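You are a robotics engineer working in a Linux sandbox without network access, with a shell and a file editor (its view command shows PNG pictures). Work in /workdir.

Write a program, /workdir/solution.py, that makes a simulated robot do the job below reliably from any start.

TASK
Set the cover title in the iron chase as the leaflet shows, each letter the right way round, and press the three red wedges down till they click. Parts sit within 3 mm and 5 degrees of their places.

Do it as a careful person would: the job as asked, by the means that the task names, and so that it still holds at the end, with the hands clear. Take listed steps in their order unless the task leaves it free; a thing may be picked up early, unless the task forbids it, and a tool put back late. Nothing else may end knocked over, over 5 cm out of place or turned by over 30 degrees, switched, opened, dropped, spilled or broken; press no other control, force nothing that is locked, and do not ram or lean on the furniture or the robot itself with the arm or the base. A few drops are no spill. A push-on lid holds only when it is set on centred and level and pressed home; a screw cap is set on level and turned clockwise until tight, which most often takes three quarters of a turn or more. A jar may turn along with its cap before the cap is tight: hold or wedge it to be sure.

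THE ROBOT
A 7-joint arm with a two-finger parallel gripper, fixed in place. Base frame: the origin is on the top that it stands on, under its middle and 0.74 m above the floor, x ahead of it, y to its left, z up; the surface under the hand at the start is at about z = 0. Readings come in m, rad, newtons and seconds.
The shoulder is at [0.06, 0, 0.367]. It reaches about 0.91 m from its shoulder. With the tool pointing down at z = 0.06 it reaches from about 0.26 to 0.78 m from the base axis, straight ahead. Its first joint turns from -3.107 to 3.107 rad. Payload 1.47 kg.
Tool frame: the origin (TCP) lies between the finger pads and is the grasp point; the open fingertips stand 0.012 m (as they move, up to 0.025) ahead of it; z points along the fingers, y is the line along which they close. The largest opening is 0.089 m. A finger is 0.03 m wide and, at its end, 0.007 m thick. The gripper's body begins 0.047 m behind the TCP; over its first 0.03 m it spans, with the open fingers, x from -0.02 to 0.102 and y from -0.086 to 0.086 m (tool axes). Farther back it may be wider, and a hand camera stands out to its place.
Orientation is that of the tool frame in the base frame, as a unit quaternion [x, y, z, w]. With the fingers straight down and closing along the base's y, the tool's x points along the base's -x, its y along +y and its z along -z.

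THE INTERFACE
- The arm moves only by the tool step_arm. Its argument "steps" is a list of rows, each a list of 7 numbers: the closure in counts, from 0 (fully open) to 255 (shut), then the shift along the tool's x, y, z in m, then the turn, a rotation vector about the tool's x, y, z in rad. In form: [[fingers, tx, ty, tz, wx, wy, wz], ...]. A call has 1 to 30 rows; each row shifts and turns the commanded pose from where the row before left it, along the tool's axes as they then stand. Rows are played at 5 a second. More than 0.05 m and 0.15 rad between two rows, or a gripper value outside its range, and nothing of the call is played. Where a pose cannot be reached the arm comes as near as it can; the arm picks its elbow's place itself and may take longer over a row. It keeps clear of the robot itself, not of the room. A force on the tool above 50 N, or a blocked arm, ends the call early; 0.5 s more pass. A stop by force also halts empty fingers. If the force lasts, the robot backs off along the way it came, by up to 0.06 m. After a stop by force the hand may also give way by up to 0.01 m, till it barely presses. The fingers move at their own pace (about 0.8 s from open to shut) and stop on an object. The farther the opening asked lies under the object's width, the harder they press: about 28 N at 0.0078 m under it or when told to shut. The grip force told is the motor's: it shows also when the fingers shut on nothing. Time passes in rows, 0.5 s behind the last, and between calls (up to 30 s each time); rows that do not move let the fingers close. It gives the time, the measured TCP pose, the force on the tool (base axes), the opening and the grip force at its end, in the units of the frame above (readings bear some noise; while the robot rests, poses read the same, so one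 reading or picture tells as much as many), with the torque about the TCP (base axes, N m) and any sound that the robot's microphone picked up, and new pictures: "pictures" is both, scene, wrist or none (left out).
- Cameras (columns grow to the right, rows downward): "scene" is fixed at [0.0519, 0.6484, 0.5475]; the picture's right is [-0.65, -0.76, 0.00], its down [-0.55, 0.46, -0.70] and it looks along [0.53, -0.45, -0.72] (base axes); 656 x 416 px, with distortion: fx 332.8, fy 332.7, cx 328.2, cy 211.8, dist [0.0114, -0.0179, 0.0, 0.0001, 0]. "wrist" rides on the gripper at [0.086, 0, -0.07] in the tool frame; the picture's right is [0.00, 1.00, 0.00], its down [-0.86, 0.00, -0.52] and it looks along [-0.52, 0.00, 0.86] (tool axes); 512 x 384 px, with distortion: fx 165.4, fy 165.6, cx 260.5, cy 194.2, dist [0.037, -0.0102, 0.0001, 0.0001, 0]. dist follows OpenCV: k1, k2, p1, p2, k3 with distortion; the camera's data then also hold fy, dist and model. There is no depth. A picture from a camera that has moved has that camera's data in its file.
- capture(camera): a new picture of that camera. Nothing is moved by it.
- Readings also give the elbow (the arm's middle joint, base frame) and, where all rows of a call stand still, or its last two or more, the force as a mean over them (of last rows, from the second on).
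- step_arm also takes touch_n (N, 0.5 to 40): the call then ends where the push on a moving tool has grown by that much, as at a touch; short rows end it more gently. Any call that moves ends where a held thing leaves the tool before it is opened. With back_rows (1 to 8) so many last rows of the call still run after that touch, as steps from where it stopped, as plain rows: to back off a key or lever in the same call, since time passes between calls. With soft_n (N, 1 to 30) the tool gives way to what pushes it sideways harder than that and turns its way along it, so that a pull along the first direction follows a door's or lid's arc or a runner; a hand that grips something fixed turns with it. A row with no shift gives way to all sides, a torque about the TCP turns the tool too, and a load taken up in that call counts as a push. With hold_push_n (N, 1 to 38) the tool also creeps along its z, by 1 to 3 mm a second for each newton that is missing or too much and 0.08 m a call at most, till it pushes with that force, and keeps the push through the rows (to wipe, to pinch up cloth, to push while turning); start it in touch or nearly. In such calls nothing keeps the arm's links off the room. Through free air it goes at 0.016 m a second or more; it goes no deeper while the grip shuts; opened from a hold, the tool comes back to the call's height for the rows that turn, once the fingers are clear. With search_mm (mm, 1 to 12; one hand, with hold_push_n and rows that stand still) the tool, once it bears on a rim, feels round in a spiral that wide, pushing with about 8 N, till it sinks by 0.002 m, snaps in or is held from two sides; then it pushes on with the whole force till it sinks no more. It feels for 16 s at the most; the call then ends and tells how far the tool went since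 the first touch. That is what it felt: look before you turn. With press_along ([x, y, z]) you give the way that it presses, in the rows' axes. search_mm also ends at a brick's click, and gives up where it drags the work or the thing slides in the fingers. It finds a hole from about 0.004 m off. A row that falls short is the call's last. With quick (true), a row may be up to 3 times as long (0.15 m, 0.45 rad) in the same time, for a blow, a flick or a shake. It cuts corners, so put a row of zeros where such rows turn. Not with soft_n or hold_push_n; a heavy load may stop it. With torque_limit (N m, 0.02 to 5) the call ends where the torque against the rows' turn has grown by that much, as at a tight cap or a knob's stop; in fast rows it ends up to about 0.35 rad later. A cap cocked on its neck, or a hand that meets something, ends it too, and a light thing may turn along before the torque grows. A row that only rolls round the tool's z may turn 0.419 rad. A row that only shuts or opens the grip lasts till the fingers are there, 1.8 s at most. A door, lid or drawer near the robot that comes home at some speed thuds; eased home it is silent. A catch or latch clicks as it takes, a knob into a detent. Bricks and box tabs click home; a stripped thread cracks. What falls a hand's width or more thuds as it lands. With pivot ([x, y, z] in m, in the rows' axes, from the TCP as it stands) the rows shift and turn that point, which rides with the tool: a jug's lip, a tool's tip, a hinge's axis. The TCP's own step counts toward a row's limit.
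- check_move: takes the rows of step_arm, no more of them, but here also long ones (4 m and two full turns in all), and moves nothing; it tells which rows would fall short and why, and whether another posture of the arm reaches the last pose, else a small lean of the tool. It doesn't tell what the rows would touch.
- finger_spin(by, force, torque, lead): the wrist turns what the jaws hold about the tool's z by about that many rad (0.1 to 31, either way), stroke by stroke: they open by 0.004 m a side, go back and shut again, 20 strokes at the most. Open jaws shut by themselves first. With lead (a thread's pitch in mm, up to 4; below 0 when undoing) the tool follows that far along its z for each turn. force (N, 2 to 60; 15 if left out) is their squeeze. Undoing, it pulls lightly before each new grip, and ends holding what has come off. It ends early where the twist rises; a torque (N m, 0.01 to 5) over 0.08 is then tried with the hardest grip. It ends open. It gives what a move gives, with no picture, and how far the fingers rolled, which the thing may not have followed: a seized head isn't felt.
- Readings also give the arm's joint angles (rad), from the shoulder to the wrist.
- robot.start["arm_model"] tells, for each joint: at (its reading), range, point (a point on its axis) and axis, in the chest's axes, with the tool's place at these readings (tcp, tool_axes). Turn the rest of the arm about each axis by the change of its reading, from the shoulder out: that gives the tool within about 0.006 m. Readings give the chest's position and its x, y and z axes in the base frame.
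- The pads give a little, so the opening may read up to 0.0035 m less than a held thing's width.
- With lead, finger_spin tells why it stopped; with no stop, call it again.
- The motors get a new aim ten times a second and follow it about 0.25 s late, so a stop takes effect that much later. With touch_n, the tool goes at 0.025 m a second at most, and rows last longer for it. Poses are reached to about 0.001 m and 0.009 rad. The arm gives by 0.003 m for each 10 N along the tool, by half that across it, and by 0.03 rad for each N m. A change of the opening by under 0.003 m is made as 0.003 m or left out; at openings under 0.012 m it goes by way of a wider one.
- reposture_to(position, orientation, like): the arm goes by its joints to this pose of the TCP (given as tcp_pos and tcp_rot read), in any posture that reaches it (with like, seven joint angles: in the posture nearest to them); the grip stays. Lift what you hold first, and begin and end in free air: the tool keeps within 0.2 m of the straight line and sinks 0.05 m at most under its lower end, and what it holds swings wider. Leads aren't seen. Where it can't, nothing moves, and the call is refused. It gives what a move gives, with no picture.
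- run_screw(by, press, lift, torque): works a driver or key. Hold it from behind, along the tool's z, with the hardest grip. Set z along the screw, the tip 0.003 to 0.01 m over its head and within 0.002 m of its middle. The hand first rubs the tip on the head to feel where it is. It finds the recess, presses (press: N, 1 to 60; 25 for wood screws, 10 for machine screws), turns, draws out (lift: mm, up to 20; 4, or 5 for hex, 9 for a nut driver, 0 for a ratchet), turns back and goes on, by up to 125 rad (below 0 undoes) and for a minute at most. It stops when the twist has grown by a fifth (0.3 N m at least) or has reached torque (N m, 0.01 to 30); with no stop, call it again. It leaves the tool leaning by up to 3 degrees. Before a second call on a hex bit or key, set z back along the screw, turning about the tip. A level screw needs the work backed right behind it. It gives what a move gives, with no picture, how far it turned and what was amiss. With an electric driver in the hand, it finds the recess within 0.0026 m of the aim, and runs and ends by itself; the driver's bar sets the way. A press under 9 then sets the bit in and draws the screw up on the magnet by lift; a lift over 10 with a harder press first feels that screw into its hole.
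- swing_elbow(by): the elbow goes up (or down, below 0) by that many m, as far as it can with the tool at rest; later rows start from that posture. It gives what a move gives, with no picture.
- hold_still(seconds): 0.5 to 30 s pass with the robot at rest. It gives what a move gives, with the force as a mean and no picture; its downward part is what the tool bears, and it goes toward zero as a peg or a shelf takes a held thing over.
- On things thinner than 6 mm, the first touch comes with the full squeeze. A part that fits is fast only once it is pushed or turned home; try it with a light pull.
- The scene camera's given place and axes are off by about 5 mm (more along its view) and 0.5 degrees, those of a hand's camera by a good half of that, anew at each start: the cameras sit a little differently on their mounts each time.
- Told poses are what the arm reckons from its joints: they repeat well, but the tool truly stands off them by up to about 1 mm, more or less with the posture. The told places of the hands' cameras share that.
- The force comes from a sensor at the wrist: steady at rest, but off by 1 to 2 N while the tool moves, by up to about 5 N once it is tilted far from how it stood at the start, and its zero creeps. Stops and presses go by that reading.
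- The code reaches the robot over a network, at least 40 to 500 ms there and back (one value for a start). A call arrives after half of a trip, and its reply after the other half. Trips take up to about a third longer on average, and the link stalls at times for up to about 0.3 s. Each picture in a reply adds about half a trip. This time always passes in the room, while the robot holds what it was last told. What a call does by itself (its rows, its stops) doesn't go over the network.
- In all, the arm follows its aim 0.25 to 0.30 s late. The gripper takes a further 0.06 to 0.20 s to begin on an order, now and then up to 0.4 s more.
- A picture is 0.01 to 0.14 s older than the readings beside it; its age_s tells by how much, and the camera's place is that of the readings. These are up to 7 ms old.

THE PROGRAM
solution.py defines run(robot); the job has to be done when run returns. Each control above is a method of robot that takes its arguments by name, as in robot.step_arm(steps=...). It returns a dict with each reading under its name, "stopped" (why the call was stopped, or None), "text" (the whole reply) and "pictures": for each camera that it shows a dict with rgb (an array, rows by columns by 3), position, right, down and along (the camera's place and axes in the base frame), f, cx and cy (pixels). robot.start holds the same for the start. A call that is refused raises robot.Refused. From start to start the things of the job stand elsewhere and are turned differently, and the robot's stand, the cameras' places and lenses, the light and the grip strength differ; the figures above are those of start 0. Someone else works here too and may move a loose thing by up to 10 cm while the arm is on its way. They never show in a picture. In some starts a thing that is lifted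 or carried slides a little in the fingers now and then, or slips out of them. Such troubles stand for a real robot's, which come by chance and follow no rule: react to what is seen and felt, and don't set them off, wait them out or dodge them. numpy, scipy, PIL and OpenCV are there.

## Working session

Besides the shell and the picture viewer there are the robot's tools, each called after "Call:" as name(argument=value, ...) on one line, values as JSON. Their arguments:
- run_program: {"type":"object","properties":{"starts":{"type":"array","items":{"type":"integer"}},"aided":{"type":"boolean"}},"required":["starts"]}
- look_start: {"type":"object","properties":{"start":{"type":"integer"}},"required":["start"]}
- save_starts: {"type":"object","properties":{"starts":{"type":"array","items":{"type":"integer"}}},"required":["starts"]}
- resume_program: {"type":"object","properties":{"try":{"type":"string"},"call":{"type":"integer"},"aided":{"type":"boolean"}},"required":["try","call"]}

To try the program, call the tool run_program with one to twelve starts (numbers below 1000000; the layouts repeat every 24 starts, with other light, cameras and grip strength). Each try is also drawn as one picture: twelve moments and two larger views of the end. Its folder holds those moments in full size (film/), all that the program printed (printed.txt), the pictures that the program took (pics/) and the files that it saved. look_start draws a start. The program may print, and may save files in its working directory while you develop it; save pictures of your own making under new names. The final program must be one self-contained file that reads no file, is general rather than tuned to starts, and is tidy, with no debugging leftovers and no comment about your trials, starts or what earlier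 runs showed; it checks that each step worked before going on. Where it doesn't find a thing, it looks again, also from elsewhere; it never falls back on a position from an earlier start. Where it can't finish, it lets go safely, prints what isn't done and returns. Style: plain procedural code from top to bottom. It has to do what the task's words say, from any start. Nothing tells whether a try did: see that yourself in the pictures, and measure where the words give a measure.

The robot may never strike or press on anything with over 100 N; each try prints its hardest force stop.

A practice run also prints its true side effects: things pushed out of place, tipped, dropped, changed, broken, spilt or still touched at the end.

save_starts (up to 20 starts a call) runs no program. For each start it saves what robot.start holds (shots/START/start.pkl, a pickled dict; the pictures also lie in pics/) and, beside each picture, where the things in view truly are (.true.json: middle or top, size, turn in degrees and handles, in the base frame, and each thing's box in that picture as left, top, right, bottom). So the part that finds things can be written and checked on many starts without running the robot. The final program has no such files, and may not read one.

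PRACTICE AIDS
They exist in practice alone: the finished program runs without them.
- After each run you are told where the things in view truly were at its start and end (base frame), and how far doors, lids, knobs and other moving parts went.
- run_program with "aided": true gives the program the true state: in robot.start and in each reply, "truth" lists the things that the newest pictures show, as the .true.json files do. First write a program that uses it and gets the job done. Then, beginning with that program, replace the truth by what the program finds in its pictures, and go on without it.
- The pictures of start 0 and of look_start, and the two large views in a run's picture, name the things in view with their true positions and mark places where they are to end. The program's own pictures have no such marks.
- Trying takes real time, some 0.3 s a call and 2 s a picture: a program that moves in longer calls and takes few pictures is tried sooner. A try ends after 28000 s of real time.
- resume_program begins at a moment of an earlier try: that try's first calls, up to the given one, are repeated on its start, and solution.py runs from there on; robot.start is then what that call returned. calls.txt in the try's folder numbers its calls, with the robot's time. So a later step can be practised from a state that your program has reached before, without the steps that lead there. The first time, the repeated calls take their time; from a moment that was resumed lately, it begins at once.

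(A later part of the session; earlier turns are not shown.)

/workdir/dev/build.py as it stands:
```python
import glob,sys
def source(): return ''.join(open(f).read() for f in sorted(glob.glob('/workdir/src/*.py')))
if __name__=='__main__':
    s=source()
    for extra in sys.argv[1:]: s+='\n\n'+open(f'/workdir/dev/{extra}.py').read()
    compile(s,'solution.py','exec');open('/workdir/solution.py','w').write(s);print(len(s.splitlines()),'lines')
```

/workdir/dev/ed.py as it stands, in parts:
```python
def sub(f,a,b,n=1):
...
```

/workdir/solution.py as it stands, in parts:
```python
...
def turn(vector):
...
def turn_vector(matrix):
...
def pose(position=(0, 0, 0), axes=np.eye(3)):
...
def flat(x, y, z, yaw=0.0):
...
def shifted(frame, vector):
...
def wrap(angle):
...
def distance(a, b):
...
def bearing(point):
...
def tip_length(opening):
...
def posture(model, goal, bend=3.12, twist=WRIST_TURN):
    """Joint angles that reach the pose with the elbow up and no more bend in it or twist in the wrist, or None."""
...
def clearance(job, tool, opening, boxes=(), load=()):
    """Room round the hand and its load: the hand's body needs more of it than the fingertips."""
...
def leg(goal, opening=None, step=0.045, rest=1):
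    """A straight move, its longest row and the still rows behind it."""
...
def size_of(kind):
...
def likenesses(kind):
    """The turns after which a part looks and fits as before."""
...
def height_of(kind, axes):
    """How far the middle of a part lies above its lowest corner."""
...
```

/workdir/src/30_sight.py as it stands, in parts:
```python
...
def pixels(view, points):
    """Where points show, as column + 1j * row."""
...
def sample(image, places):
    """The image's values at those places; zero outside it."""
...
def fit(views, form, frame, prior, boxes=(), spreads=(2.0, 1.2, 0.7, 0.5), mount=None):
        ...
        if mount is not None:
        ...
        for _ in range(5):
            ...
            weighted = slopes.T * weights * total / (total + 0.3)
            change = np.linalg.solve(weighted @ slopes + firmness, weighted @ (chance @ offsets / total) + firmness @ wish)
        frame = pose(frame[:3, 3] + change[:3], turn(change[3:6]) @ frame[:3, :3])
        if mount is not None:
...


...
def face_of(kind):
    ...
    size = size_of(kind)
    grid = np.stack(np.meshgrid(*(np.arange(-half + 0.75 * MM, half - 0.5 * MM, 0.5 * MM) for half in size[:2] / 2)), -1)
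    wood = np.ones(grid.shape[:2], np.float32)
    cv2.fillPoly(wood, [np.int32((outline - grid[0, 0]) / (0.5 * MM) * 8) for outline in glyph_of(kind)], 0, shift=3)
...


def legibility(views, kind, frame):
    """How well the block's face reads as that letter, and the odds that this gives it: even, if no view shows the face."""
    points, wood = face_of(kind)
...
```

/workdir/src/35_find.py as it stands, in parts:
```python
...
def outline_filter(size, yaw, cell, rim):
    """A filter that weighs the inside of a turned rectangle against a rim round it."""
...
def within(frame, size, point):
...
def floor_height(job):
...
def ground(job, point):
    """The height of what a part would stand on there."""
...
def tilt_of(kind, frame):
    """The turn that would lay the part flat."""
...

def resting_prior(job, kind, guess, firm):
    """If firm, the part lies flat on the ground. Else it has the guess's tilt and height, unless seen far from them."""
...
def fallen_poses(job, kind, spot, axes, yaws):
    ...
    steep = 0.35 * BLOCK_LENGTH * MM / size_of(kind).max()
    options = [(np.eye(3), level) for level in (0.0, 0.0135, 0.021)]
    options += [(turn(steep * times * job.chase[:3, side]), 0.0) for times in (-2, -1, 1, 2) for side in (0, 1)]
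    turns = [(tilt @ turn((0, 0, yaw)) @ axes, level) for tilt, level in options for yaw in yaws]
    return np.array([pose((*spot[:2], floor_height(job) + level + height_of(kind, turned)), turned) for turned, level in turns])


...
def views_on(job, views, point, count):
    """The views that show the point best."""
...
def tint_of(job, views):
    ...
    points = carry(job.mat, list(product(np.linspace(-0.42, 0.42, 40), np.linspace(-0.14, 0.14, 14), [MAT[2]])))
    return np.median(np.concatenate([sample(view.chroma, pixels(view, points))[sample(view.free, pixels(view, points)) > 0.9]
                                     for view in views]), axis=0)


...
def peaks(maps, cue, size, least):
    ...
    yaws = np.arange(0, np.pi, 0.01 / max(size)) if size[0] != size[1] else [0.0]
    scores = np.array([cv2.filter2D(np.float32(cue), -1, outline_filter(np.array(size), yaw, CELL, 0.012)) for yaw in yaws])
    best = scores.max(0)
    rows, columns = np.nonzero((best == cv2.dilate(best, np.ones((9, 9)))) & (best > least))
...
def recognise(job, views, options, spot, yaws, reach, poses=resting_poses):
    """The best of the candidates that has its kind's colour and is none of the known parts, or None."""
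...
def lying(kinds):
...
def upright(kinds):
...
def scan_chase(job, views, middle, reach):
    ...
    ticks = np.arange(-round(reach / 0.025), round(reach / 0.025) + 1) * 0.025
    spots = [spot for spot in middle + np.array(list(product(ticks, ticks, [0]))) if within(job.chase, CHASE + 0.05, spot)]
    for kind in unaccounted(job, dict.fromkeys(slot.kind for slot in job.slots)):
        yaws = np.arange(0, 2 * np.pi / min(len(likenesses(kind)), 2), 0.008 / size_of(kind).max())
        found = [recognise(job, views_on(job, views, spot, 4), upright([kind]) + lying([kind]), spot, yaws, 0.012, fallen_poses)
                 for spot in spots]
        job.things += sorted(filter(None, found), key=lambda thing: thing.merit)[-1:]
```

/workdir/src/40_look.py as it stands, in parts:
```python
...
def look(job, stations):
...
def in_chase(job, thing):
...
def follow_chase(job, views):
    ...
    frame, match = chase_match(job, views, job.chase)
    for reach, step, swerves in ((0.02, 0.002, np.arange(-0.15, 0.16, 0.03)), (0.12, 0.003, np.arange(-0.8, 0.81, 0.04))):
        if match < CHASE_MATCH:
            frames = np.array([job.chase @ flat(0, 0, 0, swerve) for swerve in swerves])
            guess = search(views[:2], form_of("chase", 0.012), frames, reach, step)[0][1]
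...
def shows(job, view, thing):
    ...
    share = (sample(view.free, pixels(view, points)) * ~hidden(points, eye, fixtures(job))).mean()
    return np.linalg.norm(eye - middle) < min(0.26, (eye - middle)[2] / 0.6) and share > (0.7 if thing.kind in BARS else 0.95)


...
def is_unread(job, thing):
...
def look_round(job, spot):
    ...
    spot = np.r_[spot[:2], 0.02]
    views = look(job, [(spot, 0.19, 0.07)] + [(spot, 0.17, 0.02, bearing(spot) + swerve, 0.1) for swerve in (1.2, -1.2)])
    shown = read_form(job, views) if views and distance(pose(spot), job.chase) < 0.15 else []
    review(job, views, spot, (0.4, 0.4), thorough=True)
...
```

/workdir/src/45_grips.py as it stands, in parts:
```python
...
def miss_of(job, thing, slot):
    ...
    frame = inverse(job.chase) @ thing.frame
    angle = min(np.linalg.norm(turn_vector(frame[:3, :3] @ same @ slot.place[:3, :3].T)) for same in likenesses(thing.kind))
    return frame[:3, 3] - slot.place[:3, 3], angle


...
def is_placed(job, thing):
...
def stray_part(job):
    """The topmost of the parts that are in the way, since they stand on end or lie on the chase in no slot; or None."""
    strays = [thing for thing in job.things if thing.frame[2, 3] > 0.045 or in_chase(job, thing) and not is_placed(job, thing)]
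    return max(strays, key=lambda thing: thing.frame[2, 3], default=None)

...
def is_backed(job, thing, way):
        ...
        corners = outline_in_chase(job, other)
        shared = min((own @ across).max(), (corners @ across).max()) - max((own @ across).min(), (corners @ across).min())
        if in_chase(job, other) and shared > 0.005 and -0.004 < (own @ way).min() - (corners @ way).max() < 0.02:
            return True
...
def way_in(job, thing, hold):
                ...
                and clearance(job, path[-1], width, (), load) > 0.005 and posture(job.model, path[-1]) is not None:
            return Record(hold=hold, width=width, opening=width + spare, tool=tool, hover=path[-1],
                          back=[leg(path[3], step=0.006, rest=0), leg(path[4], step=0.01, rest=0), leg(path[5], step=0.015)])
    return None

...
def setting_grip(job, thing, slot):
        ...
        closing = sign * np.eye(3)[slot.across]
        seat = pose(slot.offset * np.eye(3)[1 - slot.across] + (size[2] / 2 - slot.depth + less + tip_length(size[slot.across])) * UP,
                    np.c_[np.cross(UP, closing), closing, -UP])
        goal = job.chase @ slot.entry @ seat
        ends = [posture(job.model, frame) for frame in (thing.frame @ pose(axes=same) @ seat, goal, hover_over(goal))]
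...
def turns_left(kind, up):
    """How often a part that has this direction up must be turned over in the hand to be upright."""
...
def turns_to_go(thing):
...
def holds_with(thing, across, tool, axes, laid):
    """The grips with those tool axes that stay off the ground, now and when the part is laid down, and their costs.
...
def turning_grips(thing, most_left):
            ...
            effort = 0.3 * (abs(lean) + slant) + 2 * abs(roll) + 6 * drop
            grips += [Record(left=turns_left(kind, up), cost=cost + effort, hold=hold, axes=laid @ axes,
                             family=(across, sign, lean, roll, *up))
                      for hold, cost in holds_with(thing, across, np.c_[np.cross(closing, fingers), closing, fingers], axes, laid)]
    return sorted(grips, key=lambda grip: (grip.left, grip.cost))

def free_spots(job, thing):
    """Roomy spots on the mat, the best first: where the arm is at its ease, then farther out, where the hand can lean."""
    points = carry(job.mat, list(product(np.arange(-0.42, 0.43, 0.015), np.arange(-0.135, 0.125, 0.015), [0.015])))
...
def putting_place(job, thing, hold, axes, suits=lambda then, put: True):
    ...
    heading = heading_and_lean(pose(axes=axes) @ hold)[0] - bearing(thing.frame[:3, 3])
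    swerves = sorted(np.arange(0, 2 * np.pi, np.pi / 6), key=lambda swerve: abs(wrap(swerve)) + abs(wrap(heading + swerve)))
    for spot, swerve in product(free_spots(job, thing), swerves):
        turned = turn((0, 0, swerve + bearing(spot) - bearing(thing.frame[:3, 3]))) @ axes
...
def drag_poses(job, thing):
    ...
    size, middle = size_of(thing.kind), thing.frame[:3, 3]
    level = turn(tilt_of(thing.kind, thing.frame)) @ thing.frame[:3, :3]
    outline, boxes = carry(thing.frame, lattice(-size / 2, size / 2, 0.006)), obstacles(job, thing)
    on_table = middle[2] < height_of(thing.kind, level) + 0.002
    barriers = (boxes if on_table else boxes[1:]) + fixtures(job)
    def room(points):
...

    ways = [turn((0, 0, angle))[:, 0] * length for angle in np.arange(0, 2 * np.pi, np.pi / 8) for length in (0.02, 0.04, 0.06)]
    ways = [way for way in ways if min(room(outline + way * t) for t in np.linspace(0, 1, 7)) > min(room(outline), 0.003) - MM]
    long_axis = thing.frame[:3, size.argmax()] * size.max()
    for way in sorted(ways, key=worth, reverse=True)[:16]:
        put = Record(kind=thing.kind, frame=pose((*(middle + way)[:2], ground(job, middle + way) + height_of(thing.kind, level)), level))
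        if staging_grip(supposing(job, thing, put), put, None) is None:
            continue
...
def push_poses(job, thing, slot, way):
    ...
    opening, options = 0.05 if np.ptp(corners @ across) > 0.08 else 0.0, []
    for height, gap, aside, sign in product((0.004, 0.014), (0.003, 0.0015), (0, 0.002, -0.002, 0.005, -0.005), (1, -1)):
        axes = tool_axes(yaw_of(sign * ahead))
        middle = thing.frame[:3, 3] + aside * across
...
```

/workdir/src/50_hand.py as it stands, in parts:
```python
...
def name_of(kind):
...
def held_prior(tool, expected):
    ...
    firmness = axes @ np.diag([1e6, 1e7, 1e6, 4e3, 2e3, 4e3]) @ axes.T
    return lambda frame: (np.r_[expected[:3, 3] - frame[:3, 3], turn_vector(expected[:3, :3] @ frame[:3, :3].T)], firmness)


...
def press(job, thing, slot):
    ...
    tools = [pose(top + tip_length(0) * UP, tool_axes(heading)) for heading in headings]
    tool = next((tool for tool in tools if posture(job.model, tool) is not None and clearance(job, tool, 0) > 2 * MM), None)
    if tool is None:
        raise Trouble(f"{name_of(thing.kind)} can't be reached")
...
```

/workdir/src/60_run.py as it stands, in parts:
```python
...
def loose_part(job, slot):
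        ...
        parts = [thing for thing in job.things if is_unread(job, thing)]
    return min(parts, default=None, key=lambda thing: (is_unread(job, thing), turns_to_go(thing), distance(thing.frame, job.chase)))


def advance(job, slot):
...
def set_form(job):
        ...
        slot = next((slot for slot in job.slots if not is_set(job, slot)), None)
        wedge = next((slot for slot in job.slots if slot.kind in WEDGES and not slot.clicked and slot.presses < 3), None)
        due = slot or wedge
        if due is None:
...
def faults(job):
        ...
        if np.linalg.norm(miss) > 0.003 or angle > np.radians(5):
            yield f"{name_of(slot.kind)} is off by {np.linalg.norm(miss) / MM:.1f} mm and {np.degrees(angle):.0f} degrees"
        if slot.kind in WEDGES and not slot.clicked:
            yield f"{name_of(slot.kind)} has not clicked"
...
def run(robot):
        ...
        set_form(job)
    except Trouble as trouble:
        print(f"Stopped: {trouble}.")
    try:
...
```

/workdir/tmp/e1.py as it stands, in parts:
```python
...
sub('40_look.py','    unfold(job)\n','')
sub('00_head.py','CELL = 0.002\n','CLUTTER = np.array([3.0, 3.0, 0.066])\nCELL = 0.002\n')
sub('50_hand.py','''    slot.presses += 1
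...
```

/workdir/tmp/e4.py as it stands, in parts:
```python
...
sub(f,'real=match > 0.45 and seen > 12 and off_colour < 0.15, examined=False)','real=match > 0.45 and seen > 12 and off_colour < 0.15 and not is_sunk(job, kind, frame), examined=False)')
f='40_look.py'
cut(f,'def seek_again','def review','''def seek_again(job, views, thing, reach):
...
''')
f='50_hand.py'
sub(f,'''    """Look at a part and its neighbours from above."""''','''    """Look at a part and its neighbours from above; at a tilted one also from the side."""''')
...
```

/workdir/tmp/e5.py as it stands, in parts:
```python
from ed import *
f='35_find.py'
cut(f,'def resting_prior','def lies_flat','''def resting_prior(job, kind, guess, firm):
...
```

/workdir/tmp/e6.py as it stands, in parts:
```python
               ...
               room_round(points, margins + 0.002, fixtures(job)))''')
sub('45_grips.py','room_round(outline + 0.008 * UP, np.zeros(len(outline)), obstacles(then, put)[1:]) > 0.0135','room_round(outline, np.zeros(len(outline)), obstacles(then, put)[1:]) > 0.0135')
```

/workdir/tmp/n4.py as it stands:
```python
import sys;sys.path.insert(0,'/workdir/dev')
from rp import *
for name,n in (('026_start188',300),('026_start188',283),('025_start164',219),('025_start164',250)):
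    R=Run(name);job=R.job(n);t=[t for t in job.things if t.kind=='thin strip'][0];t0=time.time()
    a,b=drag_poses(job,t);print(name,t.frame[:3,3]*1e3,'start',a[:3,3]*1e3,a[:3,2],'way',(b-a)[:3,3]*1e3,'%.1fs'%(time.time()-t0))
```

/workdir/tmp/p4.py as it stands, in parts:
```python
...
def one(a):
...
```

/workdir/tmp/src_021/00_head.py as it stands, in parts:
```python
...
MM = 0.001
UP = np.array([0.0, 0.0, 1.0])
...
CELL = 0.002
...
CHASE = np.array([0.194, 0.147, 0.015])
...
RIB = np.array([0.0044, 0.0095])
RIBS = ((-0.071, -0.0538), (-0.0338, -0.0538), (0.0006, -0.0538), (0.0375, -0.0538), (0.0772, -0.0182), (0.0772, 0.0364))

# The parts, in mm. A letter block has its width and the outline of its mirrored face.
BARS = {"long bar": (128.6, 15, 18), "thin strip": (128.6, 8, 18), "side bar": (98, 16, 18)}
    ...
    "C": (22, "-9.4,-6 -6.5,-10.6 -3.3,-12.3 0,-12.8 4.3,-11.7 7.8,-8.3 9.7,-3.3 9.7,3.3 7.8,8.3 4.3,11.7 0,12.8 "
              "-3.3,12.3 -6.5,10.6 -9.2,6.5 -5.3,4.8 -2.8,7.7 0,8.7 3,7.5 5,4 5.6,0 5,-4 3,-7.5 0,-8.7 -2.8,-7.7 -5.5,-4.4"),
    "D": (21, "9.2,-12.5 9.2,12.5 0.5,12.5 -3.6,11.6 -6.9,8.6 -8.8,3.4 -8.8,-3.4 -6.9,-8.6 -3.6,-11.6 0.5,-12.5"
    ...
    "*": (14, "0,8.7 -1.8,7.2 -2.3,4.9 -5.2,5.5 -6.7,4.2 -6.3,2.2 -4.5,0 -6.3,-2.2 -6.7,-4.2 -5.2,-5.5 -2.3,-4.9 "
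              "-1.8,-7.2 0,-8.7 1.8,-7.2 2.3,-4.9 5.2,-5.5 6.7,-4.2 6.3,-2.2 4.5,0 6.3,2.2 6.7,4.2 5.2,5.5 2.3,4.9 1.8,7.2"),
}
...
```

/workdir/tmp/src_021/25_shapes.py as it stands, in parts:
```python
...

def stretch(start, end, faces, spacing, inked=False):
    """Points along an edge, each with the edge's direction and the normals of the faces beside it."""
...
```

```bash
cd /workdir; export OMP_NUM_THREADS=1 OPENBLAS_NUM_THREADS=1; cp -r src tmp/src_ctx8a; PYTHONPATH=dev python - <<'E'
from ed import *
f='00_head.py'
sub(f,'RIBS = ((-0.071, -0.0538), (-0.0338, -0.0538), (0.0006, -0.0538), (0.0375, -0.0538), (0.0772, -0.0182), (0.0772, 0.0364))',
 'RIBS = ((-0.071, -0.0538), (-0.0338, -0.0538), (0.0006, -0.0538), (0.0375, -0.0538),\n        (0.0772, -0.0182), (0.0772, 0.0364))')
sub(f,'5.6,0 5,-4 3,-7.5 0,-8.7 -2.8,-7.7 -5.5,-4.4"),','5.6,0 5,-4 3,-7.5 0,-8.7 "\n              "-2.8,-7.7 -5.5,-4.4"),')
sub(f,'6.3,2.2 6.7,4.2 5.2,5.5 2.3,4.9 1.8,7.2"),','6.3,2.2 6.7,4.2 5.2,5.5 "\n              "2.3,4.9 1.8,7.2"),')
f='30_sight.py'
sub(f,'''            change = np.linalg.solve(weighted @ slopes + firmness, weighted @ (chance @ offsets / total) + firmness @ wish)
''','''            pull = weighted @ (chance @ offsets / total) + firmness @ wish
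            change = np.linalg.solve(weighted @ slopes + firmness, pull)
''')
sub(f,'''    grid = np.stack(np.meshgrid(*(np.arange(-half + 0.75 * MM, half - 0.5 * MM, 0.5 * MM) for half in size[:2] / 2)), -1)
''','''    ticks = [np.arange(-half + 0.75 * MM, half - 0.5 * MM, 0.5 * MM) for half in size[:2] / 2]
    grid = np.stack(np.meshgrid(*ticks), -1)
''')
sub(f,'''"""How well the block's face reads as that letter, and the odds that this gives it: even, if no view shows the face."""''',
 '''"""How well the block's face reads as that letter, and the odds for it: even, if no view shows the face."""''')
f='35_find.py'
sub(f,'''    options = [(np.eye(3), level) for level in (0.0, 0.0135, 0.021)]
    options += [(turn(steep * times * job.chase[:3, side]), 0.0) for times in (-2, -1, 1, 2) for side in (0, 1)]
    turns = [(tilt @ turn((0, 0, yaw)) @ axes, level) for tilt, level in options for yaw in yaws]
    return np.array([pose((*spot[:2], floor_height(job) + level + height_of(kind, turned)), turned) for turned, level in turns])
''','''    options = [(np.eye(3), level) for level in (0.0, 0.0135, 0.021)]
    options += [(turn(steep * times * job.chase[:3, side]), 0.0) for times in (-2, -1, 1, 2) for side in (0, 1)]
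    turns = [(tilt @ turn((0, 0, yaw)) @ axes, floor_height(job) + level) for tilt, level in options for yaw in yaws]
    return np.array([pose((*spot[:2], base + height_of(kind, turned)), turned) for turned, base in turns])
''')
sub(f,'''    return np.median(np.concatenate([sample(view.chroma, pixels(view, points))[sample(view.free, pixels(view, points)) > 0.9]
                                     for view in views]), axis=0)
''','''    colours = [sample(view.chroma, places)[sample(view.free, places) > 0.9]
               for view in views for places in [pixels(view, points)]]
    return np.median(np.concatenate(colours), axis=0)
''')
sub(f,'''    scores = np.array([cv2.filter2D(np.float32(cue), -1, outline_filter(np.array(size), yaw, CELL, 0.012)) for yaw in yaws])
''','''    filters = [outline_filter(np.array(size), yaw, CELL, 0.012) for yaw in yaws]
    scores = np.array([cv2.filter2D(np.float32(cue), -1, kernel) for kernel in filters])
''')
sub(f,'''    spots = [spot for spot in middle + np.array(list(product(ticks, ticks, [0]))) if within(job.chase, CHASE + 0.05, spot)]
''','''    spots = middle + np.array(list(product(ticks, ticks, [0])))
''')
sub(f,'''        found = [recognise(job, views_on(job, views, spot, 4), upright([kind]) + lying([kind]), spot, yaws, 0.012, fallen_poses)
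                 for spot in spots]
''','''        options = upright([kind]) + lying([kind])
        found = [recognise(job, views_on(job, views, spot, 4), options, spot, yaws, 0.012, fallen_poses)
                 for spot in spots[within(job.chase, CHASE + 0.05, spots)]]
''')
f='40_look.py'
sub(f,'''    for reach, step, swerves in ((0.02, 0.002, np.arange(-0.15, 0.16, 0.03)), (0.12, 0.003, np.arange(-0.8, 0.81, 0.04))):
''','''    for reach, step, swerves in ((0.02, 0.002, np.linspace(-0.15, 0.15, 11)), (0.12, 0.003, np.linspace(-0.8, 0.8, 41))):
'''.replace('''    for reach, step, swerves in ((0.02, 0.002, np.linspace(-0.15, 0.15, 11)), (0.12, 0.003, np.linspace(-0.8, 0.8, 41))):
''','''    for reach, step, swerve, count in ((0.02, 0.002, 0.15, 11), (0.12, 0.003, 0.8, 41)):
'''))
sub(f,"frames = np.array([job.chase @ flat(0, 0, 0, swerve) for swerve in swerves])","frames = np.array([job.chase @ flat(0, 0, 0, yaw) for yaw in np.linspace(-swerve, swerve, count)])")
sub(f,'''    return np.linalg.norm(eye - middle) < min(0.26, (eye - middle)[2] / 0.6) and share > (0.7 if thing.kind in BARS else 0.95)
''','''    near = np.linalg.norm(eye - middle) < min(0.26, (eye - middle)[2] / 0.6)
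    return near and share > (0.7 if thing.kind in BARS else 0.95)
''')
sub(f,'''    views = look(job, [(spot, 0.19, 0.07)] + [(spot, 0.17, 0.02, bearing(spot) + swerve, 0.1) for swerve in (1.2, -1.2)])
''','''    aslant = [(spot, 0.17, 0.02, bearing(spot) + swerve, 0.1) for swerve in (1.2, -1.2)]
    views = look(job, [(spot, 0.19, 0.07)] + aslant)
''')
f='45_grips.py'
sub(f,'''    angle = min(np.linalg.norm(turn_vector(frame[:3, :3] @ same @ slot.place[:3, :3].T)) for same in likenesses(thing.kind))
    return frame[:3, 3] - slot.place[:3, 3], angle
''','''    turns = [turn_vector(frame[:3, :3] @ same @ slot.place[:3, :3].T) for same in likenesses(thing.kind)]
    return frame[:3, 3] - slot.place[:3, 3], np.linalg.norm(turns, axis=1).min()
''')
sub(f,'''    """The topmost of the parts that are in the way, since they stand on end or lie on the chase in no slot; or None."""
    strays = [thing for thing in job.things if thing.frame[2, 3] > 0.045 or in_chase(job, thing) and not is_placed(job, thing)]
''','''    """The topmost of the parts that are in the way, standing on end or lying on the chase in no slot; or None."""
    strays = [thing for thing in job.things
              if thing.frame[2, 3] > 0.045 or in_chase(job, thing) and not is_placed(job, thing)]
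''')
sub(f,'''        shared = min((own @ across).max(), (corners @ across).max()) - max((own @ across).min(), (corners @ across).min())
''','''        spans = own @ across, corners @ across
        shared = min(map(max, spans)) - max(map(min, spans))
''')
sub(f,'''            return Record(hold=hold, width=width, opening=width + spare, tool=tool, hover=path[-1],
                          back=[leg(path[3], step=0.006, rest=0), leg(path[4], step=0.01, rest=0), leg(path[5], step=0.015)])
''','''            back = [leg(path[3], step=0.006, rest=0), leg(path[4], step=0.01, rest=0), leg(path[5], step=0.015)]
            return Record(hold=hold, width=width, opening=width + spare, tool=tool, hover=path[-1], back=back)
''')
sub(f,'''        seat = pose(slot.offset * np.eye(3)[1 - slot.across] + (size[2] / 2 - slot.depth + less + tip_length(size[slot.across])) * UP,
                    np.c_[np.cross(UP, closing), closing, -UP])
''','''        height = size[2] / 2 - slot.depth + less + tip_length(size[slot.across])
        seat = pose(slot.offset * np.eye(3)[1 - slot.across] + height * UP, np.c_[np.cross(UP, closing), closing, -UP])
''')
sub(f,'''        if size_of(kind)[across] > 0.06 or max(abs(now[across]), abs(up[across])) > 0.1 or now @ up < (0.9 if roll else -0.5) \\
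                or turns_left(kind, up) > min(turns_left(kind, now), most_left):
''','''        if size_of(kind)[across] > 0.06 or max(abs(now[across]), abs(up[across])) > 0.1 \\
                or now @ up < (0.9 if roll else -0.5) or turns_left(kind, up) > min(turns_left(kind, now), most_left):
''')
sub(f,'''            grips += [Record(left=turns_left(kind, up), cost=cost + effort, hold=hold, axes=laid @ axes,
                             family=(across, sign, lean, roll, *up))
                      for hold, cost in holds_with(thing, across, np.c_[np.cross(closing, fingers), closing, fingers], axes, laid)]
''','''            tool = np.c_[np.cross(closing, fingers), closing, fingers]
            grips += [Record(left=turns_left(kind, up), cost=cost + effort, hold=hold, axes=laid @ axes,
                             family=(across, sign, lean, roll, *up))
                      for hold, cost in holds_with(thing, across, tool, axes, laid)]
''')
sub(f,'''"""Roomy spots on the mat, the best first: where the arm is at its ease, then farther out, where the hand can lean."""''',
 '''"""Roomy spots on the mat: first where the arm is at its ease, then farther out, where the hand can lean."""''')
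sub(f,'''    swerves = sorted(np.arange(0, 2 * np.pi, np.pi / 6), key=lambda swerve: abs(wrap(swerve)) + abs(wrap(heading + swerve)))
''','''    swerves = sorted(np.arange(12) * np.pi / 6, key=lambda swerve: abs(wrap(swerve)) + abs(wrap(heading + swerve)))
''')
sub(f,'''    ways = [turn((0, 0, angle))[:, 0] * length for angle in np.arange(0, 2 * np.pi, np.pi / 8) for length in (0.02, 0.04, 0.06)]
    ways = [way for way in ways if min(room(outline + way * t) for t in np.linspace(0, 1, 7)) > min(room(outline), 0.003) - MM]
''','''    least = min(room(outline), 0.003) - MM
    ways = [turn((0, 0, angle))[:, 0] * length for angle in np.arange(16) * np.pi / 8 for length in (0.02, 0.04, 0.06)]
    ways = [way for way in ways if all(room(outline + way * t) > least for t in np.linspace(0, 1, 7))]
''')
sub(f,'''        put = Record(kind=thing.kind, frame=pose((*(middle + way)[:2], ground(job, middle + way) + height_of(thing.kind, level)), level))
''','''        put = Record(kind=thing.kind, frame=settled(job, thing.kind, shifted(thing.frame, way)))
''')
sub(f,'''    for height, gap, aside, sign in product((0.004, 0.014), (0.003, 0.0015), (0, 0.002, -0.002, 0.005, -0.005), (1, -1)):
''','''    for height, gap, aside, sign in product((0.004, 0.014), (0.003, 0.0015), MM * np.r_[0, 2, -2, 5, -5], (1, -1)):
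''')
sub('35_find.py','''def resting_prior(''','''def settled(job, kind, frame):
    """The pose in which a part comes to rest if it is let go in that one."""
    level = turn(tilt_of(kind, frame)) @ frame[:3, :3]
    return pose((*frame[:2, 3], ground(job, frame[:3, 3]) + height_of(kind, level)), level)


def resting_prior(''')
f='50_hand.py'
sub(f,'''    level = turn(tilt_of(thing.kind, thing.frame)) @ thing.frame[:3, :3]
    thing.frame = pose((*thing.frame[:2, 3], ground(job, thing.frame[:3, 3]) + height_of(thing.kind, level)), level)
''','''    thing.frame = settled(job, thing.kind, thing.frame)
''')
sub(f,'''    return lambda frame: (np.r_[expected[:3, 3] - frame[:3, 3], turn_vector(expected[:3, :3] @ frame[:3, :3].T)], firmness)
''','''    return lambda frame: (np.r_[(expected - frame)[:3, 3], turn_vector(expected[:3, :3] @ frame[:3, :3].T)], firmness)
''')
sub(f,'''    tool = next((tool for tool in tools if posture(job.model, tool) is not None and clearance(job, tool, 0) > 2 * MM), None)
''','''    tools = [tool for tool in tools if clearance(job, tool, 0) > 2 * MM]
    tool = next((tool for tool in tools if posture(job.model, tool) is not None), None)
''')
f='60_run.py'
sub(f,'''    return min(parts, default=None, key=lambda thing: (is_unread(job, thing), turns_to_go(thing), distance(thing.frame, job.chase)))
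''','''    return min(parts, default=None,
               key=lambda thing: (is_unread(job, thing), turns_to_go(thing), distance(thing.frame, job.chase)))
''')
sub(f,'''        wedge = next((slot for slot in job.slots if slot.kind in WEDGES and not slot.clicked and slot.presses < 3), None)
''','''        wedge = next((one for one in job.slots if one.kind in WEDGES and not one.clicked and one.presses < 3), None)
''')
sub(f,'''            yield f"{name_of(slot.kind)} is off by {np.linalg.norm(miss) / MM:.1f} mm and {np.degrees(angle):.0f} degrees"
''','''            yield f"{name_of(slot.kind)} is {np.linalg.norm(miss) / MM:.1f} mm and {np.degrees(angle):.0f} degrees off"
''')
sub(f,'''    except Trouble as trouble:
        print(f"Stopped''','''    except (Trouble, robot.Refused) as trouble:
        print(f"Stopped''')
sub(f,'''    except Trouble as trouble:
        print(f"The result''','''    except (Trouble, robot.Refused) as trouble:
        print(f"The result''')
E
awk 'length>120{print FILENAME":"FNR": "$0}' src/*.py; python dev/build.py; python -m pyflakes solution.py 2>&1 | head; cat tmp/p4.py | head -50
```

```text
2089 lines
python3.13: No module named pyflakes
"""whole chains: mode real = parts as they lie; mode drop = random poses"""
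import sys;sys.path.insert(0,'dev')
from env import *
from multiprocessing import Pool
S=pickle.load(open('tmp/scan_old.pkl','rb'))
import signal
LIM=40
def _h(*a): raise TimeoutError
signal.signal(signal.SIGALRM,_h)
def chain(job,thing,slot,rng):
    res=''
    for k in range(6):
        if setting_grip(job,thing,slot): return res+'.'
        g=staging_grip(job,thing,slot)
        if not g: return res+'X'
        f=g.put.tool@inverse(g.put.hold);thing.frame=pose(f[:3,3]+rng.normal(0,1,3)*(.001,.001,0),turn((0,0,rng.normal(0,.02)))@f[:3,:3])
        res+=str(turns_left(thing.kind,up_of(thing.kind,f[:3,:3])))
    return res+'LOOP'
def one(a):
    s,mode=a
    D=load(s);job=begin(Record(start=D['start']));job.mat,job.leaflet,job.tint,job.chase,job.things=S[s]
    out=[];t0=time.time();rng=np.random.default_rng(s);n=0
    for i,slot in enumerate(job.slots):
        thing=loose_part(job,slot);f0=thing.frame
        if thing is None: continue
        if mode=='drop' and rng.random()<0.5:
            for _ in range(200):
                axes=turn((0,0,rng.uniform(0,7)))@([np.eye(3)]+ways_to_lie(thing.kind)[:1 if thing.kind in BARS else None])[rng.integers(2 if thing.kind in BARS else 1+len(ways_to_lie(thing.kind)))]
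                u=rng.uniform(0,.8);p=f0[:3,3]*(1-u)+job.chase[:3,3]*u+rng.normal(0,.02,3)
                thing.frame=pose((*p[:2],ground(job,p)+height_of(thing.kind,axes)+1e-4),axes)
                pts=carry(thing.frame,lattice(-size_of(thing.kind)/2,size_of(thing.kind)/2,.004))
                if room_round(pts,np.zeros(len(pts)),obstacles(job,thing)+fixtures(job))>-0.003 and room_round(pts,np.zeros(len(pts)),obstacles(job,thing)[1:])>0 and not within(job.chase,CHASE,p): break
            else: thing.frame=f0
            f0=thing.frame;n+=1
        elif mode=='drop': thing.frame=job.chase@slot.place;continue
        tt=time.time();signal.alarm(LIM)
        try: res=chain(job,thing,slot,rng)
        except TimeoutError: res='TIME'
        signal.alarm(0)
        if res[-1]!='.' or len(res)>4: out.append(f'\n   {slot.kind}: {res} at {np.round(f0[:3,3]*1e3)} up {np.round(f0[2,:3],1)} {time.time()-tt:.0f}s')
        if res[-1]!='.': pickle.dump((s,i,f0,[(t.kind,t.frame) for t in job.things if t is not thing]),open(f'tmp/fail_{mode}_{s}_{i}.pkl','wb'))
        thing.frame=job.chase@slot.place
    return f'layout {s-24} n {n} {time.time()-t0:.0f}s '+''.join(out)
if __name__=='__main__':
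    with Pool(2) as p:
        for m in p.imap(one,[(s,sys.argv[1]) for s in [int(a) for a in sys.argv[2:]] or range(24,48)]): print(m,flush=True)
```

```bash
cd /workdir; export OMP_NUM_THREADS=1 OPENBLAS_NUM_THREADS=1; sed -i 's/^def stretch/def stretch/' src/25_shapes.py; python tmp/p4.py real 2>&1 | tr '\n' ';' | cut -c1-900; echo; python tmp/n4.py 2>&1 | tail -3 | cut -c1-200; python dev/build.py dbg
```

```text
layout 0 n 0 2s ;layout 1 n 0 6s ;layout 2 n 0 1s ;layout 3 n 0 7s ;layout 4 n 0 5s ;layout 5 n 0 7s ;layout 6 n 0 2s ;layout 7 n 0 2s ;layout 8 n 0 2s ;layout 9 n 0 7s ;layout 10 n 0 4s ;layout 11 n 0 1s ;layout 12 n 0 3s ;layout 13 n 0 5s ;layout 14 n 0 4s ;layout 15 n 0 4s ;layout 16 n 0 5s ;layout 17 n 0 8s ;layout 18 n 0 3s ;layout 19 n 0 4s ;layout 20 n 0 2s ;layout 21 n 0 1s ;layout 22 n 0 6s ;layout 23 n 0 12s ;

026_start188 [482.19 223.53   9.95] start [482.19 223.53  38.05] [ 0.  0. -1.] way [-20.   0.   0.] 0.5s
025_start164 [507.47 -46.44   4.12] start [507.47 -46.44  32.22] [ 0.  0. -1.] way [20.  0.  0.] 0.4s
025_start164 [507.38 -46.55   5.81] start [507.38 -46.55  33.91] [ 0.  0. -1.] way [20.  0.  0.] 0.4s
2176 lines
```

Call:
run_program(starts=[212,207,209,195,197,205,208,214])

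```text
start 212: the program ran to its end; ended at 1405 s after 653 calls; force stops 0; side effects: none; picture: runs/031_start212/film.png
truly, at the start (base frame, m): iron chase middle [0.3, 0.29, 0.014], turned -90.0 degrees; letter n block middle [0.156, 0.626, 0.018], turned 69.0 degrees; letter e block middle [0.168, 0.327, 0.018], turned 18.0 degrees; letter d block middle [0.412, 0.456, 0.018], turned -175.0 degrees; letter r block middle [0.344, 0.511, 0.018], turned -12.0 degrees; letter a block middle [0.459, 0.291, 0.018], turned -69.0 degrees; letter g block middle [0.33, 0.629, 0.018], turned -173.0 degrees; flower block middle [0.431, 0.203, 0.018], turned -116.0 degrees; letter y block middle [0.415, 0.597, 0.018], turned 62.0 degrees; letter r block middle [0.278, 0.471, 0.018], turned 62.0 degrees; letter a block middle [0.145, 0.438, 0.015], turned 121.0 degrees; letter i block middle [0.43, 0.403, 0.018], turned 127.0 degrees; letter d block middle [0.139, 0.526, 0.012], turned -5.0 degrees; flower block middle [0.197, 0.443, 0.018], turned -111.0 degrees; long bar middle [0.386, -0.024, 0.015], turned 172.0 degrees; long bar middle [0.31, 0.07, 0.015], turned -92.0 degrees
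truly, at the end (base frame, m): iron chase middle [0.301, 0.29, 0.014], turned -90.0 degrees; letter n block middle [0.329, 0.362, 0.021], turned 90.0 degrees; letter e block middle [0.329, 0.342, 0.021], turned -90.0 degrees; letter d block middle [0.329, 0.322, 0.021], turned -90.0 degrees; letter r block middle [0.291, 0.325, 0.021], turned -90.0 degrees; letter a block middle [0.329, 0.277, 0.021], turned -90.0 degrees; letter g block middle [0.329, 0.255, 0.021], turned -90.0 degrees; flower block middle [0.291, 0.365, 0.021], turned -90.0 degrees; letter y block middle [0.291, 0.347, 0.021], turned -90.0 degrees; letter r block middle [0.329, 0.3, 0.021], turned -90.0 degrees; letter a block middle [0.291, 0.303, 0.021], turned -90.0 degrees; letter i block middle [0.291, 0.285, 0.021], turned 90.0 degrees; letter d block middle [0.291, 0.269, 0.021], turned -90.0 degrees; flower block middle [0.291, 0.251, 0.021], turned -90.0 degrees; long bar middle [0.269, 0.308, 0.018], turned -90.0 degrees; long bar middle [0.352, 0.308, 0.018], turned -90.0 degrees
The title is set and the wedges have clicked.
cpu 82 mem 331 real 2174 s, sim 1404 s, troubles 3

start 207: the program ran to its end; ended at 1626 s after 634 calls; force stops 0; side effects: none; picture: runs/031_start207/film.png
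truly, at the start (base frame, m): iron chase middle [0.3, 0.19, 0.014], turned -90.0 degrees; letter n block middle [0.191, 0.291, 0.018], turned 7.0 degrees; letter e block middle [0.437, 0.144, 0.018], turned 148.0 degrees; letter d block middle [0.229, 0.485, 0.018], turned 120.0 degrees; letter r block middle [0.415, 0.364, 0.018], turned 174.0 degrees; letter a block middle [0.449, 0.241, 0.018], turned 141.0 degrees; letter g block middle [0.132, 0.519, 0.011], turned 178.0 degrees; flower block middle [0.3, 0.449, 0.018], turned -4.0 degrees; letter y block middle [0.247, 0.61, 0.018], turned 153.0 degrees; letter r block middle [0.144, 0.434, 0.015], turned -37.0 degrees; letter a block middle [0.423, 0.46, 0.018], turned -165.0 degrees; letter i block middle [0.295, 0.326, 0.018], turned -147.0 degrees; letter d block middle [0.147, 0.588, 0.016], turned 139.0 degrees; flower block middle [0.37, 0.493, 0.018], turned -162.0 degrees; long bar middle [0.426, -0.278, 0.008], turned 176.0 degrees; long bar middle [0.145, 0.249, 0.009], turned 90.0 degrees
truly, at the end (base frame, m): iron chase middle [0.3, 0.19, 0.014], turned -90.0 degrees; letter n block middle [0.329, 0.262, 0.021], turned 90.0 degrees; letter e block middle [0.329, 0.242, 0.021], turned -90.0 degrees; letter d block middle [0.329, 0.221, 0.021], turned -90.0 degrees; letter r block middle [0.329, 0.2, 0.021], turned -90.0 degrees; letter a block middle [0.329, 0.177, 0.021], turned -90.0 degrees; letter g block middle [0.329, 0.155, 0.021], turned -90.0 degrees; flower block middle [0.291, 0.265, 0.021], turned 90.0 degrees; letter y block middle [0.291, 0.247, 0.021], turned -90.0 degrees; letter r block middle [0.291, 0.225, 0.021], turned -90.0 degrees; letter a block middle [0.291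, 0.203, 0.021], turned -90.0 degrees; letter i block middle [0.291, 0.185, 0.021], turned -90.0 degrees; letter d block middle [0.291, 0.168, 0.021], turned -90.0 degrees; flower block middle [0.291, 0.151, 0.021], turned -90.0 degrees; long bar middle [0.269, 0.208, 0.018], turned 90.0 degrees; long bar middle [0.352, 0.208, 0.018], turned 90.0 degrees
The title is set and the wedges have clicked.
cpu 85 mem 336 real 2506 s, sim 1626 s, troubles 1

start 209: the program ran to its end; ended at 1682 s after 773 calls; force stops 0; side effects: none; picture: runs/031_start209/film.png
truly, at the start (base frame, m): iron chase middle [0.378, 0.083, 0.014], turned -35.0 degrees; letter n block middle [0.675, 0.309, 0.018], turned 171.0 degrees; letter e block middle [0.607, -0.027, 0.018], turned -22.0 degrees; letter d block middle [0.495, -0.116, 0.018], turned -26.0 degrees; letter r block middle [0.556, 0.25, 0.018], turned 81.0 degrees; letter a block middle [0.608, 0.402, 0.017], turned 79.0 degrees; letter g block middle [0.793, 0.186, 0.018], turned -8.0 degrees; flower block middle [0.7, 0.08, 0.018], turned 132.0 degrees; letter y block middle [0.398, -0.129, 0.018], turned -121.0 degrees; letter r block middle [0.458, 0.185, 0.018], turned -162.0 degrees; letter a block middle [0.545, -0.055, 0.018], turned 64.0 degrees; letter i block middle [0.764, 0.062, 0.006], turned -73.0 degrees; letter d block middle [0.686, 0.194, 0.018], turned 118.0 degrees; flower block middle [0.723, 0.039, 0.016], turned 73.0 degrees; long bar middle [0.304, -0.381, 0.008], turned 45.0 degrees; long bar middle [0.262, -0.221, 0.015], turned 24.0 degrees
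truly, at the end (base frame, m): iron chase middle [0.378, 0.083, 0.014], turned -35.0 degrees; letter n block middle [0.336, 0.148, 0.021], turned 145.0 degrees; letter e block middle [0.353, 0.137, 0.021], turned -35.0 degrees; letter d block middle [0.369, 0.125, 0.021], turned -35.0 degrees; letter r block middle [0.345, 0.096, 0.021], turned -35.0 degrees; letter a block middle [0.363, 0.083, 0.021], turned -35.0 degrees; letter g block middle [0.424, 0.086, 0.021], turned -35.0 degrees; flower block middle [0.312, 0.119, 0.021], turned 145.0 degrees; letter y block middle [0.327, 0.108, 0.021], turned -35.0 degrees; letter r block middle [0.387, 0.112, 0.021], turned -35.0 degrees; letter a block middle [0.405, 0.099, 0.021], turned -35.0 degrees; letter i block middle [0.377, 0.073, 0.021], turned -35.0 degrees; letter d block middle [0.391, 0.063, 0.021], turned -35.0 degrees; flower block middle [0.405, 0.053, 0.021], turned -35.0 degrees; long bar middle [0.346, 0.067, 0.018], turned -35.0 degrees; long bar middle [0.394, 0.135, 0.018], turned -35.0 degrees
The title is set and the wedges have clicked.
cpu 102 mem 336 real 2660 s, sim 1682 s, troubles 1

start 195: the program ran to its end; ended at 1486 s after 702 calls; force stops 0; side effects: none; picture: runs/031_start195/film.png
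truly, at the start (base frame, m): iron chase middle [0.286, 0.302, 0.014], turned -89.0 degrees; letter n block middle [0.347, 0.469, 0.018], turned 98.0 degrees; letter e block middle [0.479, 0.562, 0.015], turned -69.0 degrees; letter d block middle [0.319, 0.545, 0.018], turned -143.0 degrees; letter r block middle [0.261, 0.506, 0.018], turned -81.0 degrees; letter a block middle [0.154, 0.749, 0.018], turned 17.0 degrees; letter g block middle [0.244, 0.446, 0.018], turned 83.0 degrees; flower block middle [0.34, 0.183, 0.018], turned 102.0 degrees; letter y block middle [0.252, 0.742, 0.018], turned -41.0 degrees; letter r block middle [0.199, 0.485, 0.018], turned 106.0 degrees; letter a block middle [0.447, 0.374, 0.018], turned -179.0 degrees; letter i block middle [0.377, 0.712, 0.018], turned -47.0 degrees; letter d block middle [0.217, 0.672, 0.018], turned -44.0 degrees; flower block middle [0.166, 0.358, 0.018], turned -90.0 degrees; long bar middle [0.416, 0.148, 0.015], turned 70.0 degrees; long bar middle [0.396, 0.034, 0.015], turned -20.0 degrees
truly, at the end (base frame, m): iron chase middle [0.287, 0.303, 0.014], turned -89.0 degrees; letter n block middle [0.314, 0.375, 0.021], turned 91.0 degrees; letter e block middle [0.315, 0.355, 0.021], turned -89.0 degrees; letter d block middle [0.315, 0.335, 0.021], turned -89.0 degrees; letter r block middle [0.277, 0.338, 0.021], turned -89.0 degrees; letter a block middle [0.277, 0.315, 0.021], turned -89.0 degrees; letter g block middle [0.316, 0.268, 0.021], turned -89.0 degrees; flower block middle [0.276, 0.378, 0.021], turned 91.0 degrees; letter y block middle [0.277, 0.36, 0.021], turned -89.0 degrees; letter r block middle [0.315, 0.313, 0.021], turned -89.0 degrees; letter a block middle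 [0.316, 0.291, 0.021], turned -89.0 degrees; letter i block middle [0.277, 0.298, 0.021], turned -89.0 degrees; letter d block middle [0.278, 0.281, 0.021], turned -89.0 degrees; flower block middle [0.278, 0.263, 0.021], turned -89.0 degrees; long bar middle [0.338, 0.321, 0.018], turned 91.0 degrees; long bar middle [0.254, 0.32, 0.018], turned 91.0 degrees
The title is set and the wedges have clicked.
cpu 80 mem 335 real 2256 s, sim 1486 s, troubles 0

start 197: the program ran to its end; ended at 1666 s after 694 calls; force stops 0; side effects: none; picture: runs/031_start197/film.png
truly, at the start (base frame, m): iron chase middle [0.295, 0.296, 0.014], turned -90.0 degrees; letter n block middle [0.424, 0.329, 0.018], turned 38.0 degrees; letter e block middle [0.381, 0.722, 0.018], turned 132.0 degrees; letter d block middle [0.431, 0.382, 0.018], turned 116.0 degrees; letter r block middle [0.182, 0.418, 0.018], turned 134.0 degrees; letter a block middle [0.156, 0.524, 0.018], turned 97.0 degrees; letter g block middle [0.323, 0.703, 0.018], turned -30.0 degrees; flower block middle [0.497, 0.621, 0.007], turned 25.0 degrees; letter y block middle [0.15, 0.317, 0.018], turned -77.0 degrees; letter r block middle [0.153, 0.659, 0.018], turned -49.0 degrees; letter a block middle [0.201, 0.674, 0.018], turned 170.0 degrees; letter i block middle [0.303, 0.424, 0.018], turned 180.0 degrees; letter d block middle [0.312, 0.521, 0.018], turned -39.0 degrees; flower block middle [0.249, 0.45, 0.018], turned 130.0 degrees; long bar middle [0.286, 0.066, 0.015], turned 13.0 degrees; long bar middle [0.283, 0.163, 0.015], turned -178.0 degrees
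truly, at the end (base frame, m): iron chase middle [0.296, 0.297, 0.014], turned -90.0 degrees; letter n block middle [0.325, 0.368, 0.021], turned 90.0 degrees; letter e block middle [0.325, 0.348, 0.021], turned -90.0 degrees; letter d block middle [0.324, 0.328, 0.021], turned -90.0 degrees; letter r block middle [0.324, 0.306, 0.021], turned -90.0 degrees; letter a block middle [0.324, 0.283, 0.021], turned -90.0 degrees; letter g block middle [0.324, 0.261, 0.021], turned -90.0 degrees; flower block middle [0.286, 0.257, 0.021], turned 90.0 degrees; letter y block middle [0.286, 0.353, 0.021], turned -90.0 degrees; letter r block middle [0.286, 0.331, 0.021], turned -90.0 degrees; letter a block middle [0.286, 0.309, 0.021], turned -90.0 degrees; letter i block middle [0.286, 0.291, 0.021], turned -90.0 degrees; letter d block middle [0.286, 0.275, 0.021], turned -90.0 degrees; flower block middle [0.287, 0.371, 0.021], turned 90.0 degrees; long bar middle [0.264, 0.314, 0.018], turned -90.0 degrees; long bar middle [0.347, 0.314, 0.018], turned -90.0 degrees
The title is set and the wedges have clicked.
cpu 90 mem 340 real 2665 s, sim 1666 s, troubles 0

start 205: the program ran to its end; ended at 1700 s after 687 calls; force stops 0; side effects: none; picture: runs/031_start205/film.png
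truly, at the start (base frame, m): iron chase middle [0.325, 0.247, 0.014], turned -162.0 degrees; letter n block middle [0.377, 0.597, 0.018], turned -144.0 degrees; letter e block middle [0.203, 0.388, 0.018], turned -84.0 degrees; letter d block middle [0.212, 0.624, 0.018], turned 117.0 degrees; letter r block middle [0.129, 0.643, 0.011], turned 173.0 degrees; letter a block middle [0.457, 0.391, 0.018], turned 12.0 degrees; letter g block middle [0.199, 0.484, 0.018], turned -111.0 degrees; flower block middle [0.346, 0.398, 0.018], turned -20.0 degrees; letter y block middle [0.193, 0.73, 0.018], turned -157.0 degrees; letter r block middle [0.455, 0.706, 0.018], turned 147.0 degrees; letter a block middle [0.337, 0.518, 0.018], turned 27.0 degrees; letter i block middle [0.27, 0.471, 0.018], turned 5.0 degrees; letter d block middle [0.143, 0.363, 0.015], turned 54.0 degrees; flower block middle [0.169, 0.565, 0.018], turned -49.0 degrees; long bar middle [0.467, -0.01, 0.015], turned -114.0 degrees; long bar middle [0.307, -0.037, 0.015], turned 7.0 degrees
truly, at the end (base frame, m): iron chase middle [0.325, 0.248, 0.014], turned -162.0 degrees; letter n block middle [0.402, 0.243, 0.021], turned -162.0 degrees; letter e block middle [0.383, 0.237, 0.021], turned -162.0 degrees; letter d block middle [0.302, 0.25, 0.021], turned -162.0 degrees; letter r block middle [0.355, 0.268, 0.021], turned -162.0 degrees; letter a block middle [0.322, 0.217, 0.021], turned -162.0 degrees; letter g block middle [0.301, 0.21, 0.021], turned -162.0 degrees; flower block middle [0.393, 0.28, 0.021], turned 18.0 degrees; letter y block middle [0.376, 0.275, 0.021], turned -162.0 degrees; letter r block middle [0.343, 0.224, 0.021], turned -162.0 degrees; letter a block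 middle [0.334, 0.261, 0.021], turned -162.0 degrees; letter i block middle [0.317, 0.255, 0.021], turned 18.0 degrees; letter d block middle [0.364, 0.231, 0.021], turned -162.0 degrees; flower block middle [0.285, 0.244, 0.021], turned -162.0 degrees; long bar middle [0.358, 0.205, 0.018], turned -162.0 degrees; long bar middle [0.332, 0.284, 0.018], turned -162.0 degrees
The title is set and the wedges have clicked.
cpu 90 mem 344 real 2733 s, sim 1700 s, troubles 2

start 208: the program ran to its end; ended at 1604 s after 710 calls; force stops 0; side effects: none; picture: runs/031_start208/film.png
truly, at the start (base frame, m): iron chase middle [0.383, 0.057, 0.014], turned -87.0 degrees; letter n block middle [0.205, 0.116, 0.018], turned 106.0 degrees; letter e block middle [0.369, 0.289, 0.018], turned 142.0 degrees; letter d block middle [0.052, 0.302, 0.018], turned 114.0 degrees; letter r block middle [0.261, 0.255, 0.018], turned 30.0 degrees; letter a block middle [0.18, 0.335, 0.018], turned 156.0 degrees; letter g block middle [0.234, 0.381, 0.018], turned -122.0 degrees; flower block middle [0.144, 0.427, 0.018], turned -165.0 degrees; letter y block middle [0.223, 0.489, 0.012], turned 57.0 degrees; letter r block middle [0.163, 0.139, 0.018], turned -73.0 degrees; letter a block middle [0.067, 0.395, 0.018], turned 60.0 degrees; letter i block middle [0.173, 0.047, 0.018], turned -12.0 degrees; letter d block middle [0.231, 0.292, 0.018], turned -139.0 degrees; flower block middle [0.19, -0.001, 0.007], turned -40.0 degrees; long bar middle [0.535, -0.035, 0.015], turned -137.0 degrees; long bar middle [0.487, -0.148, 0.015], turned -27.0 degrees
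truly, at the end (base frame, m): iron chase middle [0.383, 0.058, 0.014], turned -87.0 degrees; letter n block middle [0.408, 0.131, 0.021], turned 93.0 degrees; letter e block middle [0.409, 0.111, 0.021], turned -87.0 degrees; letter d block middle [0.375, 0.036, 0.021], turned -87.0 degrees; letter r block middle [0.411, 0.069, 0.021], turned -87.0 degrees; letter a block middle [0.412, 0.046, 0.021], turned -87.0 degrees; letter g block middle [0.413, 0.024, 0.021], turned -87.0 degrees; flower block middle [0.37, 0.132, 0.021], turned -87.0 degrees; letter y block middle [0.371, 0.114, 0.021], turned -87.0 degrees; letter r block middle [0.372, 0.092, 0.021], turned -87.0 degrees; letter a block middle [0.373, 0.07, 0.021], turned -87.0 degrees; letter i block middle [0.374, 0.052, 0.021], turned 93.0 degrees; letter d block middle [0.41, 0.09, 0.021], turned -87.0 degrees; flower block middle [0.376, 0.018, 0.021], turned 93.0 degrees; long bar middle [0.433, 0.078, 0.018], turned -87.0 degrees; long bar middle [0.35, 0.074, 0.018], turned -87.0 degrees
The title is set and the wedges have clicked.
cpu 106 mem 341 real 2478 s, sim 1604 s, troubles 0

start 214: the program ran to its end; ended at 1581 s after 674 calls; force stops 0; side effects: none; picture: runs/031_start214/film.png
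truly, at the start (base frame, m): iron chase middle [0.239, 0.342, 0.014], turned -11.0 degrees; letter n block middle [0.297, 0.5, 0.018], turned -11.0 degrees; letter e block middle [0.168, 0.69, 0.018], turned 105.0 degrees; letter d block middle [0.436, 0.215, 0.018], turned -18.0 degrees; letter r block middle [0.438, 0.713, 0.018], turned 130.0 degrees; letter a block middle [0.219, 0.699, 0.018], turned -99.0 degrees; letter g block middle [0.267, 0.549, 0.018], turned -81.0 degrees; flower block middle [0.464, 0.398, 0.018], turned -109.0 degrees; letter y block middle [0.149, 0.561, 0.016], turned -28.0 degrees; letter r block middle [0.431, 0.524, 0.018], turned 174.0 degrees; letter a block middle [0.271, 0.711, 0.018], turned 78.0 degrees; letter i block middle [0.135, 0.613, 0.006], turned 167.0 degrees; letter d block middle [0.355, 0.545, 0.018], turned -24.0 degrees; flower block middle [0.232, 0.205, 0.018], turned -161.0 degrees; long bar middle [0.34, 0.06, 0.015], turned -54.0 degrees; long bar middle [0.198, 0.116, 0.015], turned 93.0 degrees
truly, at the end (base frame, m): iron chase middle [0.239, 0.343, 0.014], turned -10.0 degrees; letter n block middle [0.174, 0.384, 0.021], turned -11.0 degrees; letter e block middle [0.193, 0.38, 0.021], turned -11.0 degrees; letter d block middle [0.259, 0.329, 0.021], turned -11.0 degrees; letter r block middle [0.203, 0.34, 0.021], turned -11.0 degrees; letter a block middle [0.257, 0.368, 0.021], turned -11.0 degrees; letter g block middle [0.279, 0.364, 0.021], turned -11.0 degrees; flower block middle [0.276, 0.326, 0.021], turned 169.0 degrees; letter y block middle [0.182, 0.344, 0.021], turned -11.0 degrees; letter r block middle [0.235, 0.373, 0.021], turned -11.0 degrees; letter a block middle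 [0.225, 0.336, 0.021], turned -11.0 degrees; letter i block middle [0.242, 0.333, 0.021], turned -11.0 degrees; letter d block middle [0.214, 0.377, 0.021], turned -11.0 degrees; flower block middle [0.164, 0.347, 0.021], turned 169.0 degrees; long bar middle [0.216, 0.315, 0.018], turned -11.0 degrees; long bar middle [0.231, 0.396, 0.018], turned -11.0 degrees
The title is set and the wedges have clicked.
cpu 92 mem 361 real 2604 s, sim 1581 s, troubles 0
```

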